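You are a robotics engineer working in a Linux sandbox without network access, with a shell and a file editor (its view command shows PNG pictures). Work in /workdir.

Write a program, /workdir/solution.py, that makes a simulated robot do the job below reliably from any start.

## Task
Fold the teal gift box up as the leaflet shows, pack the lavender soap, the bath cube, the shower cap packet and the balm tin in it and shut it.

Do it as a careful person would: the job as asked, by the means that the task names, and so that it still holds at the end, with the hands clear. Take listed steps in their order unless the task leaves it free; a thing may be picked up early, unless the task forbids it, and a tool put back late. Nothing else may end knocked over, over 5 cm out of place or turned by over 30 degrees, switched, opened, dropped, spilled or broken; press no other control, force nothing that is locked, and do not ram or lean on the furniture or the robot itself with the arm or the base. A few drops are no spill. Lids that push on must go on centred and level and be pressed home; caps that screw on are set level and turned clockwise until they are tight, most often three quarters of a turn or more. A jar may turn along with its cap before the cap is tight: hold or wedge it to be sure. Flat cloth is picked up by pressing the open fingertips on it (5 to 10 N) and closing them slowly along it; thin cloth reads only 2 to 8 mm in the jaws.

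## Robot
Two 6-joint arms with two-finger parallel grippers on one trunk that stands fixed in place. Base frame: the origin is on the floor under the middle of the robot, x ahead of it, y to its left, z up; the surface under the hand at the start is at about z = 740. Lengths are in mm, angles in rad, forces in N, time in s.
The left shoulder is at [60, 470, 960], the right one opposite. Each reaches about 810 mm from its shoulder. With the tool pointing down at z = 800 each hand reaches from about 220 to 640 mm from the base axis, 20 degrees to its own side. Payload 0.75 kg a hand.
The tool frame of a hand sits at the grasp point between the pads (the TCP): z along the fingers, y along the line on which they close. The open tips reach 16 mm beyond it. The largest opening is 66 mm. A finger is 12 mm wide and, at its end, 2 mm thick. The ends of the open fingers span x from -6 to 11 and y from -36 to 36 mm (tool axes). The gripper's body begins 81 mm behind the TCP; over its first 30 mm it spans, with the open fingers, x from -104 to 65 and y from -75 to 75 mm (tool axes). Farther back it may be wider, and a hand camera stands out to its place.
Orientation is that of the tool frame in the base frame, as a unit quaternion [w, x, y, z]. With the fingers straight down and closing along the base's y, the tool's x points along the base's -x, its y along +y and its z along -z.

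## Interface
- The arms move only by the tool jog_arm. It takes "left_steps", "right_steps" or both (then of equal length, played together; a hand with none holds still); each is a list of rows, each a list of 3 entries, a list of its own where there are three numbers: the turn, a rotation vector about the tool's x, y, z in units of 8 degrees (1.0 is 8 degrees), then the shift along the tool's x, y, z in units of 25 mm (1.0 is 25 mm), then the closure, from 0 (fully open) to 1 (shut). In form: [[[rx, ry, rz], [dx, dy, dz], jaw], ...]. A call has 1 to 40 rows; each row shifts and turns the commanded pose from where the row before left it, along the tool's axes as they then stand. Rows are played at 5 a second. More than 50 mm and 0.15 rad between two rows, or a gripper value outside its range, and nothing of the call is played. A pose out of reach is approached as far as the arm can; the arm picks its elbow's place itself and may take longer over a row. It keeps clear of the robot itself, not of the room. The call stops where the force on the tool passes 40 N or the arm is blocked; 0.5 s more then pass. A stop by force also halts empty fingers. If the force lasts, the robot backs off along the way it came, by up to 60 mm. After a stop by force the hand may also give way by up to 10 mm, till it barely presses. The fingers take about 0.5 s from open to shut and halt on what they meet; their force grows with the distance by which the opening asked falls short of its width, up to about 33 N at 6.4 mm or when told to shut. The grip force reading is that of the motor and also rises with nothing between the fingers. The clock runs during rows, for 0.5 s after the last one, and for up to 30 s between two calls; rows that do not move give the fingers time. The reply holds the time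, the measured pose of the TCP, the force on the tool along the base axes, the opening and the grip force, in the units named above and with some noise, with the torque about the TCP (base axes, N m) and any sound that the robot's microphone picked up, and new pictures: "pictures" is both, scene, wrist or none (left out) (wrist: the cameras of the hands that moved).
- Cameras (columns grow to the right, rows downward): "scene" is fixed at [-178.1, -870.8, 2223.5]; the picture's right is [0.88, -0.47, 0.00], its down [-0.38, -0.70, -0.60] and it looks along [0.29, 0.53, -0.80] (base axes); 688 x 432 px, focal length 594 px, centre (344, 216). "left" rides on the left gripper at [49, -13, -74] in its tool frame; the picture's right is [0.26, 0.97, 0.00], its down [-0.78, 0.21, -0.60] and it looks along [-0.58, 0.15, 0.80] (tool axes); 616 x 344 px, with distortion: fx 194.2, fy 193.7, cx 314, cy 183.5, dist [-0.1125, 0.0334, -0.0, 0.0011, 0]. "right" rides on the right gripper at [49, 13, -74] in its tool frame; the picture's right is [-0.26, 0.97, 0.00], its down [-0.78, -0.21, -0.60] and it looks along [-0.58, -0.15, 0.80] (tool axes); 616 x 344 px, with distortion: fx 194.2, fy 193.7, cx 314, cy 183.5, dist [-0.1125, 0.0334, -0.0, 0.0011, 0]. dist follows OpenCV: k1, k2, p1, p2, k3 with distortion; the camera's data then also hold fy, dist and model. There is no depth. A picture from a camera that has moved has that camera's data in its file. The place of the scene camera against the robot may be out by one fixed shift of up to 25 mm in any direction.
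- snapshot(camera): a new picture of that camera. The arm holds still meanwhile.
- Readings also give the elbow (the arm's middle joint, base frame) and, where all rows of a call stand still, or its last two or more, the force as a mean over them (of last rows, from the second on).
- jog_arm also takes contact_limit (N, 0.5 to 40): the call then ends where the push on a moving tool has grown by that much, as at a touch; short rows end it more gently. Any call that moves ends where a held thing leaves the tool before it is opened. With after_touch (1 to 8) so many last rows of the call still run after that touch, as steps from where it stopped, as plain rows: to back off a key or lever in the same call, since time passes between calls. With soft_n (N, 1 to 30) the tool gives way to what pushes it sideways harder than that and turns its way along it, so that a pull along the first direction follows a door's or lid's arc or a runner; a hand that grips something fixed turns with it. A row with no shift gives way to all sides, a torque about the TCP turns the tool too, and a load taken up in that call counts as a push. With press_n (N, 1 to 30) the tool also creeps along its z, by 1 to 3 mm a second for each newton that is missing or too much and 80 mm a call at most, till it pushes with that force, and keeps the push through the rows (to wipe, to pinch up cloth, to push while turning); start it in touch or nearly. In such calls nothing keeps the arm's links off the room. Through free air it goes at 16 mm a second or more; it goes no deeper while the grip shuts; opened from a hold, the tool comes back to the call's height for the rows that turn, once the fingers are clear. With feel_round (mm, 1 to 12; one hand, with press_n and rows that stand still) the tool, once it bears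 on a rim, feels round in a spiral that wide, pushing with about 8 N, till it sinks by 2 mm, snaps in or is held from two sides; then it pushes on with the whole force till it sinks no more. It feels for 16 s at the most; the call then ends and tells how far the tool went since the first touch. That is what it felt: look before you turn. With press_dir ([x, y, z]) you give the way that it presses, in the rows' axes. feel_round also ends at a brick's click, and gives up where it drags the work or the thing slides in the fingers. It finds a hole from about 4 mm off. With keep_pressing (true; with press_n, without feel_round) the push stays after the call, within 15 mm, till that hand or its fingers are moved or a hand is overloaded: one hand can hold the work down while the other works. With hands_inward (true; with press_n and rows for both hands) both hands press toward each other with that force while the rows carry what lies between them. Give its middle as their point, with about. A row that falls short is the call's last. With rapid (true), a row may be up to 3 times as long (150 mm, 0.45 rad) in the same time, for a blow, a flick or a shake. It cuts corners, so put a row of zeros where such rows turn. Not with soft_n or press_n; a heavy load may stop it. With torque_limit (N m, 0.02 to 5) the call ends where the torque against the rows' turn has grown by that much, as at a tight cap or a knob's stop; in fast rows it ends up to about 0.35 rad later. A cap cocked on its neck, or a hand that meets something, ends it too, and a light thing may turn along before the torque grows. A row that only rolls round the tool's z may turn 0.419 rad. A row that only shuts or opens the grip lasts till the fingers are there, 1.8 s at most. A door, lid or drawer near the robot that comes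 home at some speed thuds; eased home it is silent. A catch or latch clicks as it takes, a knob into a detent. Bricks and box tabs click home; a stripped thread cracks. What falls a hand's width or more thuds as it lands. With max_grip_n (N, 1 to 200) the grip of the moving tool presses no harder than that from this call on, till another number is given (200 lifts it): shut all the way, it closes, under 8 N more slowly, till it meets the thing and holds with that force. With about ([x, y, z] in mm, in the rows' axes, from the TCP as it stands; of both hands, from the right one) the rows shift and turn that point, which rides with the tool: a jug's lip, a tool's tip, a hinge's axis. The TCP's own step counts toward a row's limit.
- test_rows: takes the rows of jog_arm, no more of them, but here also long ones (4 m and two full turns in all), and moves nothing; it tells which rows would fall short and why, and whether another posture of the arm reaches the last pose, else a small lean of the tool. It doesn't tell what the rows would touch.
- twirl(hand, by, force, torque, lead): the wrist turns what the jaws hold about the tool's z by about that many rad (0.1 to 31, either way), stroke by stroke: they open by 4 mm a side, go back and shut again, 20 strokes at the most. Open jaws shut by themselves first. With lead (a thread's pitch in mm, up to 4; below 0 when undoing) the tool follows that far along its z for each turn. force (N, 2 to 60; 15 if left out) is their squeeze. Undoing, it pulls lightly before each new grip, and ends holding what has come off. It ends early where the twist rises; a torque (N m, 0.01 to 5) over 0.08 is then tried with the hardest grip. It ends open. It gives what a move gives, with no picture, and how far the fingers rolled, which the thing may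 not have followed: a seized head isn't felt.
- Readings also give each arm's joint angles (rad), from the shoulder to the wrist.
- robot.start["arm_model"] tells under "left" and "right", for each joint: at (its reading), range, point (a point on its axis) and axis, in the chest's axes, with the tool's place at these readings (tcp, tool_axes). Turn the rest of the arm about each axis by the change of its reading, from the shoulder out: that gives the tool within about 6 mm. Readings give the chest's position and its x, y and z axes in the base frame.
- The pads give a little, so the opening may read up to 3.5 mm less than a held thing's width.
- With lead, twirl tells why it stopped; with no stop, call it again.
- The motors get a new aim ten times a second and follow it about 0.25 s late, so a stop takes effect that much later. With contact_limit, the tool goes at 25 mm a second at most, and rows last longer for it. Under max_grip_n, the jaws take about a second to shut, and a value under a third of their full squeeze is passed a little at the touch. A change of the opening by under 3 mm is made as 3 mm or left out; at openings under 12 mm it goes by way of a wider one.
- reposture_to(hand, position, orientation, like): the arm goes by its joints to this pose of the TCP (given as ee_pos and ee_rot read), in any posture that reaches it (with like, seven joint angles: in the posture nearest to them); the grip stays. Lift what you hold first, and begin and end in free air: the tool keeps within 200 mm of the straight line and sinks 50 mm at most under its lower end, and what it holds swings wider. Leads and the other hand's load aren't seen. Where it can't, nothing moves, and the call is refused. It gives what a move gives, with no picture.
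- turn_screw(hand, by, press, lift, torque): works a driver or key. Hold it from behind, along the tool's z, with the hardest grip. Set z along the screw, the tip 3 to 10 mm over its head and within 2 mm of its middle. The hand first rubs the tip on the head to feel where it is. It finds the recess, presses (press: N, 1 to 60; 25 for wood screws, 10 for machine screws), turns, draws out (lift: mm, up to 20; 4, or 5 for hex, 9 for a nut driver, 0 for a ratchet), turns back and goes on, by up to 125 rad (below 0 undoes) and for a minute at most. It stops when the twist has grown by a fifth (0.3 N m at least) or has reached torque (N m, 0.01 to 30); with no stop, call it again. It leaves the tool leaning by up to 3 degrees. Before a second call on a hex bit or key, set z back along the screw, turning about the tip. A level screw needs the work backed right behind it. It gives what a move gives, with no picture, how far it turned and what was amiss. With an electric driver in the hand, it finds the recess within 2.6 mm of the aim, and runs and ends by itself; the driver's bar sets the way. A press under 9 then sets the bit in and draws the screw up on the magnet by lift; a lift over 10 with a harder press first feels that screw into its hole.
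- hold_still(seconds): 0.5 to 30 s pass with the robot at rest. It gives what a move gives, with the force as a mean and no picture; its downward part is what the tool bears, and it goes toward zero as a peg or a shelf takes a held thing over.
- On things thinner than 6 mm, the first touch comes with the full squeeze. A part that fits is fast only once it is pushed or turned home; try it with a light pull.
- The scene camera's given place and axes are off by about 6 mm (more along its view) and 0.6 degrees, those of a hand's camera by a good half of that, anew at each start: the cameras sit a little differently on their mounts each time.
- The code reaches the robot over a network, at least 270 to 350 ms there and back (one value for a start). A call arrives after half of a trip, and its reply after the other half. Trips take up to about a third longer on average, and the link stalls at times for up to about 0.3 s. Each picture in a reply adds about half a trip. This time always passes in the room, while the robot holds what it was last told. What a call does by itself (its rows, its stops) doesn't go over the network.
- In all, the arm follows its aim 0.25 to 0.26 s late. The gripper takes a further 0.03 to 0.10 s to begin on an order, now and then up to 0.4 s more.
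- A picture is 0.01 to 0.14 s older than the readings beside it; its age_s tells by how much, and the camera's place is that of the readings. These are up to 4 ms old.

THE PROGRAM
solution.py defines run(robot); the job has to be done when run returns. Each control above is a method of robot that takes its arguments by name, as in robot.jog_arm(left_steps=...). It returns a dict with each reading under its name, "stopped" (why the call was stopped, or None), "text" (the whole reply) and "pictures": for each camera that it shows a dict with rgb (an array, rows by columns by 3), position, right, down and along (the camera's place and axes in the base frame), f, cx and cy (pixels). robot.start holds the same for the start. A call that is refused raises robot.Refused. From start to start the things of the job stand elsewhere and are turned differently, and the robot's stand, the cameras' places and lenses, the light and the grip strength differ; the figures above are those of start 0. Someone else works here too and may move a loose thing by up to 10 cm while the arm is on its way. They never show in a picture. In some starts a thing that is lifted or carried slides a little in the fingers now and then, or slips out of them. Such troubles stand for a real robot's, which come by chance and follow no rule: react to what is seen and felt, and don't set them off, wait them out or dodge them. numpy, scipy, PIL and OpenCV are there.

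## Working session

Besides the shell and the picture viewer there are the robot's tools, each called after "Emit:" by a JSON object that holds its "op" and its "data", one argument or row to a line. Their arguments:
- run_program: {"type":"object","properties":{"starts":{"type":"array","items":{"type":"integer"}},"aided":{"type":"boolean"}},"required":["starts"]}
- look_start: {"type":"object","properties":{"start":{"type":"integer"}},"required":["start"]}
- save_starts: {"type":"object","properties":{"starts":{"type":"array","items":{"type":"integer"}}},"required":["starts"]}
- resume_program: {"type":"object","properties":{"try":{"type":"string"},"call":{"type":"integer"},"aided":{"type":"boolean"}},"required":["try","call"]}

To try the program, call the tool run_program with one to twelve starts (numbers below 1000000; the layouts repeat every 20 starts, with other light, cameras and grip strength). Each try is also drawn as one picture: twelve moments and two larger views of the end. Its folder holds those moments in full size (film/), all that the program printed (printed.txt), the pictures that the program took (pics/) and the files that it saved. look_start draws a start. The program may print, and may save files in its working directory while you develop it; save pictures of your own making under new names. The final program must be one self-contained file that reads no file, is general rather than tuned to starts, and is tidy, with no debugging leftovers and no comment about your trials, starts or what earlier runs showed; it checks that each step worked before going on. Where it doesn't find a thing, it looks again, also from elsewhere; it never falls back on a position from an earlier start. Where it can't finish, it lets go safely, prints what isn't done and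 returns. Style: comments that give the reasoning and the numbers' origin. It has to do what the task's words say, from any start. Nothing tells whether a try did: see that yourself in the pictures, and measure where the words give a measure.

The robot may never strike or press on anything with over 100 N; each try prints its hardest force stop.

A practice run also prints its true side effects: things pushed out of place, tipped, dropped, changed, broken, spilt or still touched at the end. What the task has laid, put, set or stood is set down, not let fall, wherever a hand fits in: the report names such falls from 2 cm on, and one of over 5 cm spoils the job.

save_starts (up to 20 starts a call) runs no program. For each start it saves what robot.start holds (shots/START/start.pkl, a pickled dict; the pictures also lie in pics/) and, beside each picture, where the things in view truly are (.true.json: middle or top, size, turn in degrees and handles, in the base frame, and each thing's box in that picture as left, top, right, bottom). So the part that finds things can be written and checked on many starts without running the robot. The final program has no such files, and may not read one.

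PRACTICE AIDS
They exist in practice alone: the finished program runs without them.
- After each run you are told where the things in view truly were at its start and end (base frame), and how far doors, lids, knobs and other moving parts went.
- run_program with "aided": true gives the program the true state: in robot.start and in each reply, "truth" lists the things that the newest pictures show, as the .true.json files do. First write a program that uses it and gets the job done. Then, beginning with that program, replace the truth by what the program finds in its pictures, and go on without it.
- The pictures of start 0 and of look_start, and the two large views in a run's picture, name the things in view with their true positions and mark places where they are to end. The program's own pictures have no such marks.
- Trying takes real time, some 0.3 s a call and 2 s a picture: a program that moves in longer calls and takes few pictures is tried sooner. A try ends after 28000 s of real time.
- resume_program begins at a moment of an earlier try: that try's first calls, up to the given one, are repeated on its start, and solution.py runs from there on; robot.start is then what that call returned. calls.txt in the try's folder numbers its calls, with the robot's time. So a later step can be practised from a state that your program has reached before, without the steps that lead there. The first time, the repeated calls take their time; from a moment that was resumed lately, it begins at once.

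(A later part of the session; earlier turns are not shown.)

```bash
cd /workdir; ls; wc -l src/*.py dev/*.py
```

```text
dev
pics
runs
shots
solution.py
src
start0
tmp
   170 src/10_geom.py
    53 src/15_body.py
   181 src/20_motion.py
   107 src/30_box.py
   161 src/40_vision.py
    58 src/50_calib.py
    53 src/60_eyes.py
   503 src/70_fold.py
     7 dev/cache.py
     1 dev/cal.py
    62 dev/common.py
    49 dev/dry.py
     4 dev/dry_hooks.py
    50 dev/exp1.py
    18 dev/exp10.py
    31 dev/exp11.py
    27 dev/exp12.py
    17 dev/exp13.py
    35 dev/exp14.py
     3 dev/exp15.py
    18 dev/exp16.py
    24 dev/exp2.py
    21 dev/exp3.py
    20 dev/exp4.py
     3 dev/exp5.py
    19 dev/exp6.py
    17 dev/exp7.py
    20 dev/exp8.py
    24 dev/exp9.py
    53 dev/kin.py
    19 dev/lib.py
    12 dev/mont.py
    24 dev/plot.py
    16 dev/sheet.py
    33 dev/t1.py
    13 dev/t10.py
    13 dev/t11.py
     6 dev/t12.py
     6 dev/t13.py
    17 dev/t14.py
    24 dev/t15.py
    13 dev/t16.py
     9 dev/t17.py
     7 dev/t18.py
    12 dev/t19.py
    23 dev/t2.py
     9 dev/t20.py
    14 dev/t3.py
    69 dev/t4.py
    29 dev/t5.py
    31 dev/t6.py
    21 dev/t7.py
     9 dev/t8.py
    12 dev/t9.py
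  2250 total
```

```bash
cd /workdir; cat src/70_fold.py
```

```text
# --------------------------------------------------------------------------
# Folding
# --------------------------------------------------------------------------
UP = np.array([0, 0, 1.0])
TRAVEL_Z = TABLE_Z + 95     # fingertips pass over standing walls at this height
PRESS = 20.0                # N on the tip that holds the card; it must not slide under a pinch of half that
LEVEL = -deg(CARD / OPEN)   # roll of a hand with one tip on the card and one on the table
WIDTHS = {'side': 52, 'wing': 44.5, 'flap': 44.4, 'top': 56}        # from the crease to the free edge


KEPT, DWELL = 0.59, 12.0     # share of a fold that this card keeps, once it has been held for so many seconds


def pinched_at(tips, fingers, camera_side):
    """The pose, in the flat blank's frame, of a hand that has the card between its tips."""
    R = tool_axes(fingers, camera_side)
    return frame(R, np.r_[tips, CARD / 2] - R @ TIP)


def joint_room(arm, poses):
    """Least distance (rad) of the joints from their limits along a course."""
    q, room = USUAL_WRIST, np.inf
    for T in poses:
        q = arm.joints(T, q)
        if q is None:
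            return -np.inf
        room = min(room, (q - Q_LOW).min(), (Q_HIGH - q)[2:].min())
    return room


class Crease:
    """A crease that lies on the table, and the poses of a hand that works across it at `place` along it."""

    def __init__(self, box, name, arm, place, lean):
        _, point, axis, _ = PANELS[name]
        self.arm, self.width = arm, WIDTHS[name.rstrip('+-')]
        along = np.abs(axis)
        R = box.pose[:3, :3]
        self.hinge = apply(box.pose, point * (1 - along) + along * place)
        self.axis, self.out = R @ axis, R @ np.cross(UP, axis)
        toward = self.axis * np.sign(self.axis @ (SHOULDER[arm.name] - self.hinge))
        self.axes = tool_axes(-UP * np.cos(rad(lean)) - toward * np.sin(rad(lean)), toward)

    def radial(self, angle):
        return self.out * np.cos(rad(angle)) + UP * np.sin(rad(angle))

    def foot(self, inset):
        """The place on the card, `inset` behind the crease, where the inner fingertip stands."""
        return self.hinge - self.out * inset + UP * CARD / 2

    def pinch(self, inset, roll, width):
        """The hand rolled the way the panel folds; its 2 mm thick tip then stands on its outer corner."""
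        return tips_at(rotm(self.axis * rad(roll)) @ self.axes, self.foot(inset) + UP * 1.8 * np.sin(rad(roll)),
                       self.out, width)

    def pushing(self, angle, gap=0.0):
        """The open hand upright, its outer finger 13 mm over the panel's edge and `gap` off it."""
        tip = self.hinge + self.radial(angle) * self.width - self.radial(max(angle, 90)) * 13
        tip += self.radial(max(angle, 90) - 90) * (CARD / 2 + gap)
        tip[2] = max(tip[2], TABLE_Z + 3)
        return tips_at(self.axes, tip, -self.out, OPEN)

    def across(self, T):
        return T[:3, 1] * np.sign(T[:3, 1] @ self.out)

    def roll_of(self, T):
        return deg(np.arcsin(self.across(T)[2]))


class Folder(Station):
    def take_sides(self):
        lid_left = self.box.pose[1, 1] > 0
        self.front, self.back = (self.arms[h] for h in (HANDS[::-1] if lid_left else HANDS))
        self.near = -1 if lid_left else 1       # sign of the box's x on the robot's side

    def station(self, x, y):
        """The box square to the robot, `y` toward the hand that works its front."""
        return on_table(x, y * self.front.side, np.pi if self.near > 0 else 0)

    def named(self, part, near):
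        return part + ('+' if (self.near > 0) == near else '-')

    # -- getting about ------------------------------------------------------
    def drawn_back(self, T):
        """The pose at travel height from which the hand comes down to T: back along its lean, away from the other hand."""
        along = self.box.pose[:3, 1]
        slant = np.clip(T[:3, 2] @ along / T[2, 2], -0.7, 0.7)
        return shifted(T, (UP + along * slant) * max(0, TRAVEL_Z - apply(T, TIP)[2]))

    def rise(self, path):
        if path.end[2].any():
            path.to(push=0, rows=2).by(UP * 6, rows=2)
        return path.to(self.drawn_back(path.end[0]), speed=100)

    def go_over(self, arm, T, opening, short=0.0):
        """Up, across and down to `short` mm above T."""
        if not arm.aim_known:
            self.play(self.rise(Path(arm)))
            self.regain_aim(arm)
        T = shifted(T, UP * short)
        self.play(self.rise(Path(arm)).swing(self.drawn_back(T), opening).to(T, speed=90), learn=True)

    def park(self, *arms):
        arms = [arm for arm in arms if apart(arm.goal, rest_pose(arm.name))[0] > 5]
        if arms:
            self.let_go(*arms)
            self.rest(*arms)

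    def hold(self, arm, x, y, lean, press=14.0, opening=OPEN):
        """Both fingertips on the card at (x, y) of the box; the hand leans to its own side."""
        own = self.box.pose[:3, 1] * (1 if arm is self.back else -1)
        R = tool_axes(-UP * np.cos(rad(lean)) - own * np.sin(rad(lean)), own)
        T = tips_at(R, apply(self.box.pose, (x, y, CARD)))
        self.go_over(arm, T, opening, short=6)
        self.play(Path(arm).to(T, rows=2).to(push=-UP * press, rows=3))

    def let_go(self, *arms):
        self.play(*[self.rise(Path(arm)) for arm in arms])

    # -- moving the blank ---------------------------------------------------
    def drag(self, goal):
        self.hold(self.front, 0, -40 if self.box.angles['ear_f+'] < 20 else -120, 25, press=7)
        self.hold(self.back, 0, 170, 25, press=7)
        paths = []
        start = self.box.pose
        n = int(max(apart(start, goal)[0], 200 * apart(start, goal)[1]) / 8) + 2
        for arm in (self.front, self.back):
            path, grip = Path(arm), inv(start) @ arm.goal
            for u in np.arange(1, n + 1) / n:
                T = blend(start, goal, u) @ grip
                way = unit(T[:3, 3] - path.end[0][:3, 3])
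                path.to(T, push=7 * (0.4 * way - UP), rows=1)
            paths.append(path.to(push=-7 * UP, rows=1))
        self.play(*paths)
        self.let_go(self.front, self.back)
        self.box = self.box.but(pose=goal)

    def bring(self, x, y):
        goal = self.station(x, y)
        for _ in range(4):
            distance, angle = apart(self.box.pose, goal)
            if distance < 12 and angle < rad(4):
                return
            self.park(self.front, self.back)
            self.drag(goal)
            self.see('dragged')
        raise Failed('the blank would not slide')

    # -- creases that lie on the table ---------------------------------------
    def pinch_move(self, path, force):
        """A panel that flips over feels to the robot like a thing lost from the grip; that is no reason to stop."""
        try:
            self.play(path, max_grip_n=force)
        except Stopped:
            if 'left the tool' not in (self.reply['stopped'] or ''):
                raise

    def lift_from_flat(self, arm, c, bias):
        """Pinch between the panel's edge and a tip pressed on the card behind the crease, and roll the hand.

        The 2 mm edge is only met if both tips stand firm, so the roll is set by its reading first."""
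        inset, roll = OPEN - 5 - c.width, LEVEL - 0.5
        self.go_over(arm, c.pinch(inset, roll, OPEN), OPEN, short=6)
        self.settle(arm)
        self.play(Path(arm).to(c.pinch(inset, roll, OPEN), rows=2).to(push=-PRESS * UP, rows=3))
        for _ in range(2):
            miss = LEVEL + bias - c.roll_of(arm.pose)
            if abs(miss) > 0.3:
                roll = np.clip(roll + 1.3 * miss, LEVEL - 3, LEVEL + 3)
                self.play(Path(arm).to(c.pinch(inset, roll, OPEN), rows=1))
        span = inset + c.width
        self.pinch_move(Path(arm).to(c.pinch(inset, roll, span), opening=span - 8, rows=3), 7)
        print('   catch cmd %.1f roll %.1f w %.1f' % (roll, c.roll_of(arm.pose), arm.width))
        if arm.width > span - 6:
            span = arm.width
            self.pinch_move(Path(arm).to(c.pinch(inset, 9, span), opening=span - 10, push=-PRESS * UP, at=c.foot(inset), speed=50)
                            .to(c.pinch(inset, 36, span - 4), opening=span - 16, speed=100), 7)
        # Open with the inner tip in its place, and lift the fingers off before the hand rolls back.
        T = shifted(arm.goal, c.across(arm.goal) * (OPEN - arm.width) / 2)
        path = Path(arm).to(T, opening=OPEN, rows=int((OPEN - arm.width) / 15) + 2).to(push=0, rows=2)
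        path.by(UP * 5, rows=1).by(UP * 22 - c.out * 8, speed=100)
        self.play(path.to(shifted(c.pinch(25, 0, OPEN), UP * (TRAVEL_Z - TABLE_Z)), speed=150), max_grip_n=200)

    def sweep(self, arm, c, angle, peak):
        """Carry a panel whose edge is off the table on to `peak`, with one finger that follows the edge's arc."""
        self.go_over(arm, c.pushing(angle, 9), OPEN)
        path = Path(arm)
        for a in np.linspace(angle, peak, int((peak - angle) / 9) + 2):
            # The crease resists with about 2 N at the edge, and the soft arm has to be told so.
            force = 1 + a / 90
            path.to(c.pushing(a), push=c.radial(max(a, 90) + 90) * force, speed=45)
        if peak > 170:
            path.to(push=-UP * 8, rows=2)
        self.play(path)
        self.robot.hold_still(seconds=DWELL)
        self.debug('peak', arm)
        path = Path(arm)
        for a in np.linspace(peak, min(peak, 100), 5):
            path.to(c.pushing(a, 1), push=0, speed=80)
        self.play(self.rise(path.to(c.pushing(min(peak, 90), 20), speed=80)))

    def standing(self, name):
        return self.box.angles[name] + (self.box.angles['inner'] if name == 'top' else 0)

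    def start_crease(self, arm, name, place, lean, least=12):
        for attempt in range(8):
            angle = self.standing(name)
            if angle > least:
                return
            self.lift_from_flat(arm, Crease(self.box, name, arm, place, lean), (0.2, 0.6, -0.2)[attempt % 3] + angle / 3)
            self.see('pinched')
        raise Failed('the %s would not come off the table' % name)

    def crease(self, arm, name, rest, place, lean, held_at):
        """Fold a flat panel so far over that it springs back to `rest` degrees, while the other hand holds its parent."""
        holder = self.front if arm is self.back else self.back
        self.park(holder)
        self.start_crease(arm, name, place, lean)
        self.hold(holder, *held_at, 40, opening=40)
        for extra in (0, 5, 10, 15):
            self.sweep(arm, Crease(self.box, name, arm, place, lean), self.standing(name), min(rest / KEPT + extra, 178))
            self.see('swept')
            if self.standing(name) > rest - 3:
                return
        raise Failed('the %s would not fold' % name)

    # -- panels that stand clear of the table ---------------------------------
    def course(self, panel, grasp, *states):
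        """Poses of a hand that has `grasp` on a panel while the creases go from state to state."""
        poses, last = [], {**self.box.angles, **states[0]}
        for state in states:
            new = {**last, **state}
            for u in np.linspace(0, 1, int(sum(abs(new[n] - last[n]) for n in new) / 8) + 2)[1:]:
                poses.append(self.box.but({n: last[n] + (new[n] - last[n]) * u for n in new}).frames()[panel] @ grasp)
            last = new
        return poses

    def take_by_faces(self, arm, T, opening=34, run_in=35):
        self.go_over(arm, shifted(T, -T[:3, 2] * run_in), opening)
        self.play(Path(arm).to(T).to(opening=0, rows=3), max_grip_n=200)
        print('   grip', arm.width)

    def lead(self, arm, poses, speed=180, release=None):
        path = Path(arm)
        for T in poses:
            path.to(T, speed)
        if release:
            path.to(opening=release, rows=3).by(-path.end[0][:3, 2] * 35, speed=80)
        self.play(path)

    def twist_ear(self, arm, name, peak):
        """The hand leans so that its wrist is on the crease's axis and need not travel."""
        s, end = (1 if name[-1] == '+' else -1), (1 if name[4] == 'b' else -1)
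        upright = {'side' + name[-1]: 89}
        grasps = [pinched_at((s * 131, end * 112), (-s, end * 0.15, 0), (0, flip, 0)) for flip in (1, -1)]
        grasp = max(grasps, key=lambda g: joint_room(arm, self.course(name, g, upright, {name: peak})))
        there = self.course(name, grasp, upright, {name: peak})
        self.take_by_faces(arm, there[0])
        self.lead(arm, there)
        self.robot.hold_still(seconds=DWELL)
        self.debug('twisted', arm)
        self.lead(arm, self.course(name, grasp, {**upright, name: peak}, {name: KEPT * peak}), release=34)

    def fold_ear(self, arm, name, rest):
        extra = 0
        for _ in range(4):
            if self.box.angles[name] > rest - 4:
                return
            self.twist_ear(arm, name, min(rest / KEPT + extra, 172))
            extra += 6
            self.see('ear')
        raise Failed('the %s would not fold' % name)

    def bend(self, arm, name, tips, fingers, peak, rest, run_in=35):
        """Take a panel by its faces and bend its crease by turning the hand."""
        grasp = pinched_at(tips, fingers, (self.near, 0, 0))
        there = self.course(name, grasp, {}, peak)
        self.take_by_faces(arm, there[0], 44, run_in)
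        self.lead(arm, there, 120)
        self.robot.hold_still(seconds=DWELL)
        self.debug('bent', arm)
        self.lead(arm, self.course(name, grasp, peak, rest), 120, release=34)

    def squeeze(self, arm, name, place, slant, lead):
        """One finger lies behind the lid; the other carries a half-folded wing or flap over and presses it flat.

        The finger touches `lead` mm ahead of its tip's middle, 27 mm up the panel."""
        _, point, axis, _ = PANELS[name]
        hinge, out = point * (1 - np.abs(axis)) + np.abs(axis) * place, np.cross(UP, axis)
        lid, R = self.box.frames()['lid'], tool_axes((slant, -1, 0), (self.near, 0, 0))

        def at(angle, gap=0.0):
            high, slack = 35 * np.sin(rad(angle)) + 1, np.interp(angle, (90, 140), (12, 2))
            tips = hinge + out * (35 * np.cos(rad(angle)) + lead + gap) + UP * (high - slack) / 2
            return lid @ frame(R, tips - R @ TIP), high + slack

        angle = self.box.angles[name]
        T, width = at(angle, 20)
        self.go_over(arm, shifted(T, -T[:3, 2] * 40), width)
        path = Path(arm).to(T)
        for k, a in enumerate(np.linspace(angle, 145, 12)):
            T, width = at(a)
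            path.to(T, opening=width, push=-lid[:3, :3] @ out * np.interp(a, (angle, 120), (0, 3)), speed=40)
            if name == 'flap' and k in (0, 3, 7):
                self.pinch_move(path, 200)
                self.debug('at %d' % a, arm)
                path = Path(arm)
        self.pinch_move(path, 200)
        self.debug('over', arm)
        self.pinch_move(Path(arm).to(at(180)[0], opening=0, push=0, rows=4), 200)
        self.robot.hold_still(seconds=DWELL)
        self.debug('flat', arm)
        path = Path(arm)
        for a in np.linspace(160, 90, 6):
            T, width = at(a)
            path.to(T, opening=width, push=0, speed=40)
        self.play(path.to(at(90, 12)[0]).by(-T[:3, 2] * (50 if name == 'flap' else 110), 90))

    def push_lid(self, arm, back, lid, s=120):
        """Pose with the shut fingers' tips on the lid's outside, `s` from its crease."""
        at = apply(self.box.but({'back': back, 'lid': lid}).frames()['lid'], (0, 131.5 + s, 0))
        slope = rad(np.interp(back + lid, (60, 180), (15, 60)))
        R = self.box.pose[:3, :3] @ tool_axes((0, -np.cos(slope), -np.sin(slope)), (0, 0, -1))
        return tips_at(R, at)

    # -- the end walls ------------------------------------------------------------
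    def at_end(self, end, y, z, slope, width, x=0.0, slant=0.0):
        """The hand from the front (end -1) or the back (1), `slope` degrees down, its lower fingertip at (y, z) of the box."""
        R = tool_axes((slant, -end * np.cos(rad(slope)), -np.sin(rad(slope))), (self.near, 0, 0))
        return self.box.pose @ tips_at(R, (x, y, z), (0, -end, 1), width)

    def raise_wall(self, arm, last, peak, dwell=1.0):
        """Slip a finger under the raised edge of the `last` panel and carry all up to the floor's crease along."""
        end = 1 if last == 'flap' else -1
        _, y, z = apply(inv(self.box.pose) @ self.box.frames()[last], (0, end * np.abs(PANELS[last][3][:, 1]).max(), 0))
        radius, angle = np.hypot(abs(y) - 79.5, z), deg(np.arctan2(z, abs(y) - 79.5))

        def at(a, r):
            return self.at_end(end, end * (79.5 + r * np.cos(rad(a))), r * np.sin(rad(a)), 40, OPEN)

        self.go_over(arm, self.at_end(end, y + end * 10, max(z - 22, 3), 40, OPEN), OPEN)
        path = Path(arm).to(self.at_end(end, y - end * 13, max(z - 18, 3), 40, OPEN), speed=40)
        for a in np.linspace(angle + 2, peak, 16):
            push = self.box.pose[:3, :3] @ (0, -end * np.sin(rad(a)), np.cos(rad(a))) * 140 / radius
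            path.to(at(a, radius - np.interp(a, (angle, 40, 90), (16, 20, 22))), push=push, speed=60)
        self.play(path)
        self.robot.hold_still(seconds=dwell)
        self.debug('wall up', arm)
        path = Path(arm)
        for a in np.linspace(peak, 30, 6):
            path.to(at(a, radius - 22), push=0, speed=80)
        self.play(path.to(at(30, radius + 25), speed=80))

    def hold_floor(self, arm):
        """In the tray, with the gripper's long rail along it and the wrist clear of the rising lid."""
        T = self.at_end(-1, -5, CARD, 72, 0)
        self.go_over(arm, T, 0, short=6)
        self.play(Path(arm).to(T, rows=2).to(push=-UP * 14, rows=3))

    def nutcracker(self, front, top, inner):
        """Pose and opening with the upper tip on the inner wall's outside and the lower one on the front wall's.

        The free edge must stay beyond the upper tip: on the pad it would stick."""
        frames = Box(np.eye(4), {'front': front, 'top': top, 'inner': inner}).frames()
        upper = apply(frames['inner'], (0, -172, 0))
        slope = max(front + (top + inner) / 2 - 90, 30)
        closing = np.array([0, np.sin(rad(slope)), np.cos(rad(slope))])
        normal = frames['front'][:3, 2]
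        width = (upper - apply(frames['front'], (0, -100, 0))) @ normal / (closing @ normal)
        width = np.interp(front, (45, 58), (46, width))
        return self.at_end(-1, *(upper - closing * width)[1:], slope, width, -66 * self.near, 0.21 * self.near), width

    def roll_front(self, arm):
        """Push the front wall upright with the lower finger and roll the inner wall over with the upper one."""
        forward = self.box.pose[:3, 1]
        state = np.array([self.box.angles[n] for n in ('front', 'top', 'inner')])
        T, width = self.nutcracker(*state)
        self.go_over(arm, shifted(T, -forward * 25), width)
        path = Path(arm).to(T)
        for goal, tag in (((58, 6, 86), 0), ((72, 6, 80), 0), ((91, 6, 74), 'up'), ((90, 8, 105), 'level'), ((89, 15, 135), 'mid'), ((89, 55, 125), 'down')):
            for now in np.linspace(state, goal, 6)[1:]:
                T, width = self.nutcracker(*now)
                path.to(T, opening=width - 1, speed=50)
            state = goal
            if tag:
                self.pinch_move(path, 15)
                self.debug(tag, arm)
                path = Path(arm)
        self.pinch_move(Path(arm).to(opening=0, rows=3), 200)
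        self.debug('squeezed', arm)

    def press_tabs(self, clamp, arm):
        """The narrow top only folds flat, and drives the tabs into their slots, under a push from above."""
        self.let_go(arm)
        R = tool_axes((0, -np.sin(rad(78)), -np.cos(rad(78))), (0.14 * self.near, 0, -1))
        wall = apply(inv(self.box.pose) @ clamp.pose, TIP)[1]
        at = apply(self.box.pose, (42 * self.near, wall + 1, 55.5))
        T = frame(self.box.pose[:3, :3] @ R, at - self.box.pose[:3, :3] @ R @ (11.5, 0, 0))
        back = self.box.pose[:3, 1]
        self.play(Path(arm).swing(shifted(T, back * 60 + UP * 75), 10).to(shifted(T, back * 10 + UP * 45), 90)
                  .to(shifted(T, UP * 10)), learn=True)
        self.play(Path(arm).to(T, push=-UP * 8, at=at, rows=2))
        self.pinch_move(Path(clamp).wait(2), 6)
        self.debug('touch', arm)
        for force in (16, 22):
            self.play(Path(arm).to(push=-UP * force, at=at, rows=3))
            self.debug('press %d' % force, arm)
        self.play(Path(clamp).to(opening=24, rows=2), max_grip_n=200)
        self.play(self.rise(Path(clamp)))
        self.debug('unclamped', arm)
        self.play(Path(arm).to(push=0, rows=4).by(UP * 40).by(back * 60 + UP * 35, 90))
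        self.debug('off', arm)

    # -- the leaflet's steps ----------------------------------------------------
    def fold_sides(self):
        self.bring(400, 45)
        self.crease(self.front, self.named('side', False), 91, -55, 8, (45 * self.near, 62))
        self.crease(self.front, self.named('side', True), 91, -55, 0, (-40 * self.near, 62))

    def fold_front_ears(self):
        self.park(self.front)
        self.hold(self.back, 0, 115, 40)
        for near in (False, True):
            self.fold_ear(self.front, self.named('ear_f', near), 87)

    def fold_back_ears(self):
        self.bring(385, -15)
        self.park(self.back)
        self.hold(self.front, 0, -115, 40)
        for near in (False, True):
            self.fold_ear(self.back, self.named('ear_b', near), 93)

    def fold_front(self):
        self.bring(390, 62)
        self.park(self.front)
        self.hold(self.back, 0, 55, 40, opening=16)
        self.start_crease(self.front, 'top', 0, 0, 10)
        self.raise_wall(self.front, 'inner', 88)
        self.see('raised')

    def fold_front1(self):
        self.park(self.back)
        self.bend(self.front, 'inner', (0, -168), (-0.3 * self.near, 1, 0), {'front': 20, 'top': 20, 'inner': 105}, {'front': 38, 'top': 8, 'inner': 58})
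        self.see('bent')

    def fold_front2(self):
        self.park(self.front)
        self.hold(self.back, 0, 55, 40, opening=16)
        self.roll_front(self.front)

    def fold_front3(self):
        self.press_tabs(self.front, self.back)
        self.see('rolled')

    def fold_back(self):
        self.park(self.front, self.back)
        self.hold_floor(self.front)
        self.start_crease(self.back, 'flap', 0, 0, 12)
        self.raise_wall(self.back, 'flap', 102, DWELL)
        self.see('back up')

    def fold_wings(self):
        for s in (-self.near, self.near):
            name = 'wing' + ('+' if s > 0 else '-')
            self.bend(self.back, name, (s * 124, 245), (-s * 0.1, -1, 0), {name: 112}, {name: 66}, 110)
            self.see('wing bent')
            self.squeeze(self.back, name, 245, -s * 0.1, 2)
            self.see('wing')

    def fold_flap(self):
        back = self.box.angles['back']
        self.bend(self.back, 'flap', (-25 * self.near, 308), (-0.3 * self.near, -1, 0), {'back': 10, 'lid': 0, 'flap': 136}, {'back': back - 3, 'lid': 0, 'flap': 80})
        self.see('flap bent')

    def fold_flap2(self):
        self.squeeze(self.back, 'flap', 0, 0, 1)
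        self.see('flap')

    def shut(self):
        self.park(self.back, self.front)
        self.go_over(self.front, self.at_end(-1, -95, 25, 42, 0), 0)
        self.play(Path(self.front).to(self.at_end(-1, -82, 25, 42, 0)))
        back, lid = self.box.angles['back'], self.box.angles['lid']
        arm = self.back
        self.go_over(arm, shifted(self.push_lid(arm, back - 10, lid), self.box.pose[:3, 1] * 45), 0)
        path = Path(arm)
        for b in np.linspace(back - 8, 90, 8):
            path.to(self.push_lid(arm, b, lid), 70)
        for a in np.linspace(lid, 25, 4):
            path.to(self.push_lid(arm, 90, a), 70)
        self.play(path)
        self.debug('lid 25', arm)
        for a in (35, 45, 55, 65, 75, 85, 92):
            self.play(Path(arm).to(self.push_lid(arm, 90, a - 5), 50).to(self.push_lid(arm, 90, a), 50))
            self.debug('lid %d' % a, self.front)
        self.play(Path(arm).to(push=-UP * 6, rows=3))
        self.robot.hold_still(seconds=DWELL)
        self.debug('pressed', self.front)
        self.let_go(arm)
        self.robot.hold_still(seconds=20)
        self.see('shut')
```

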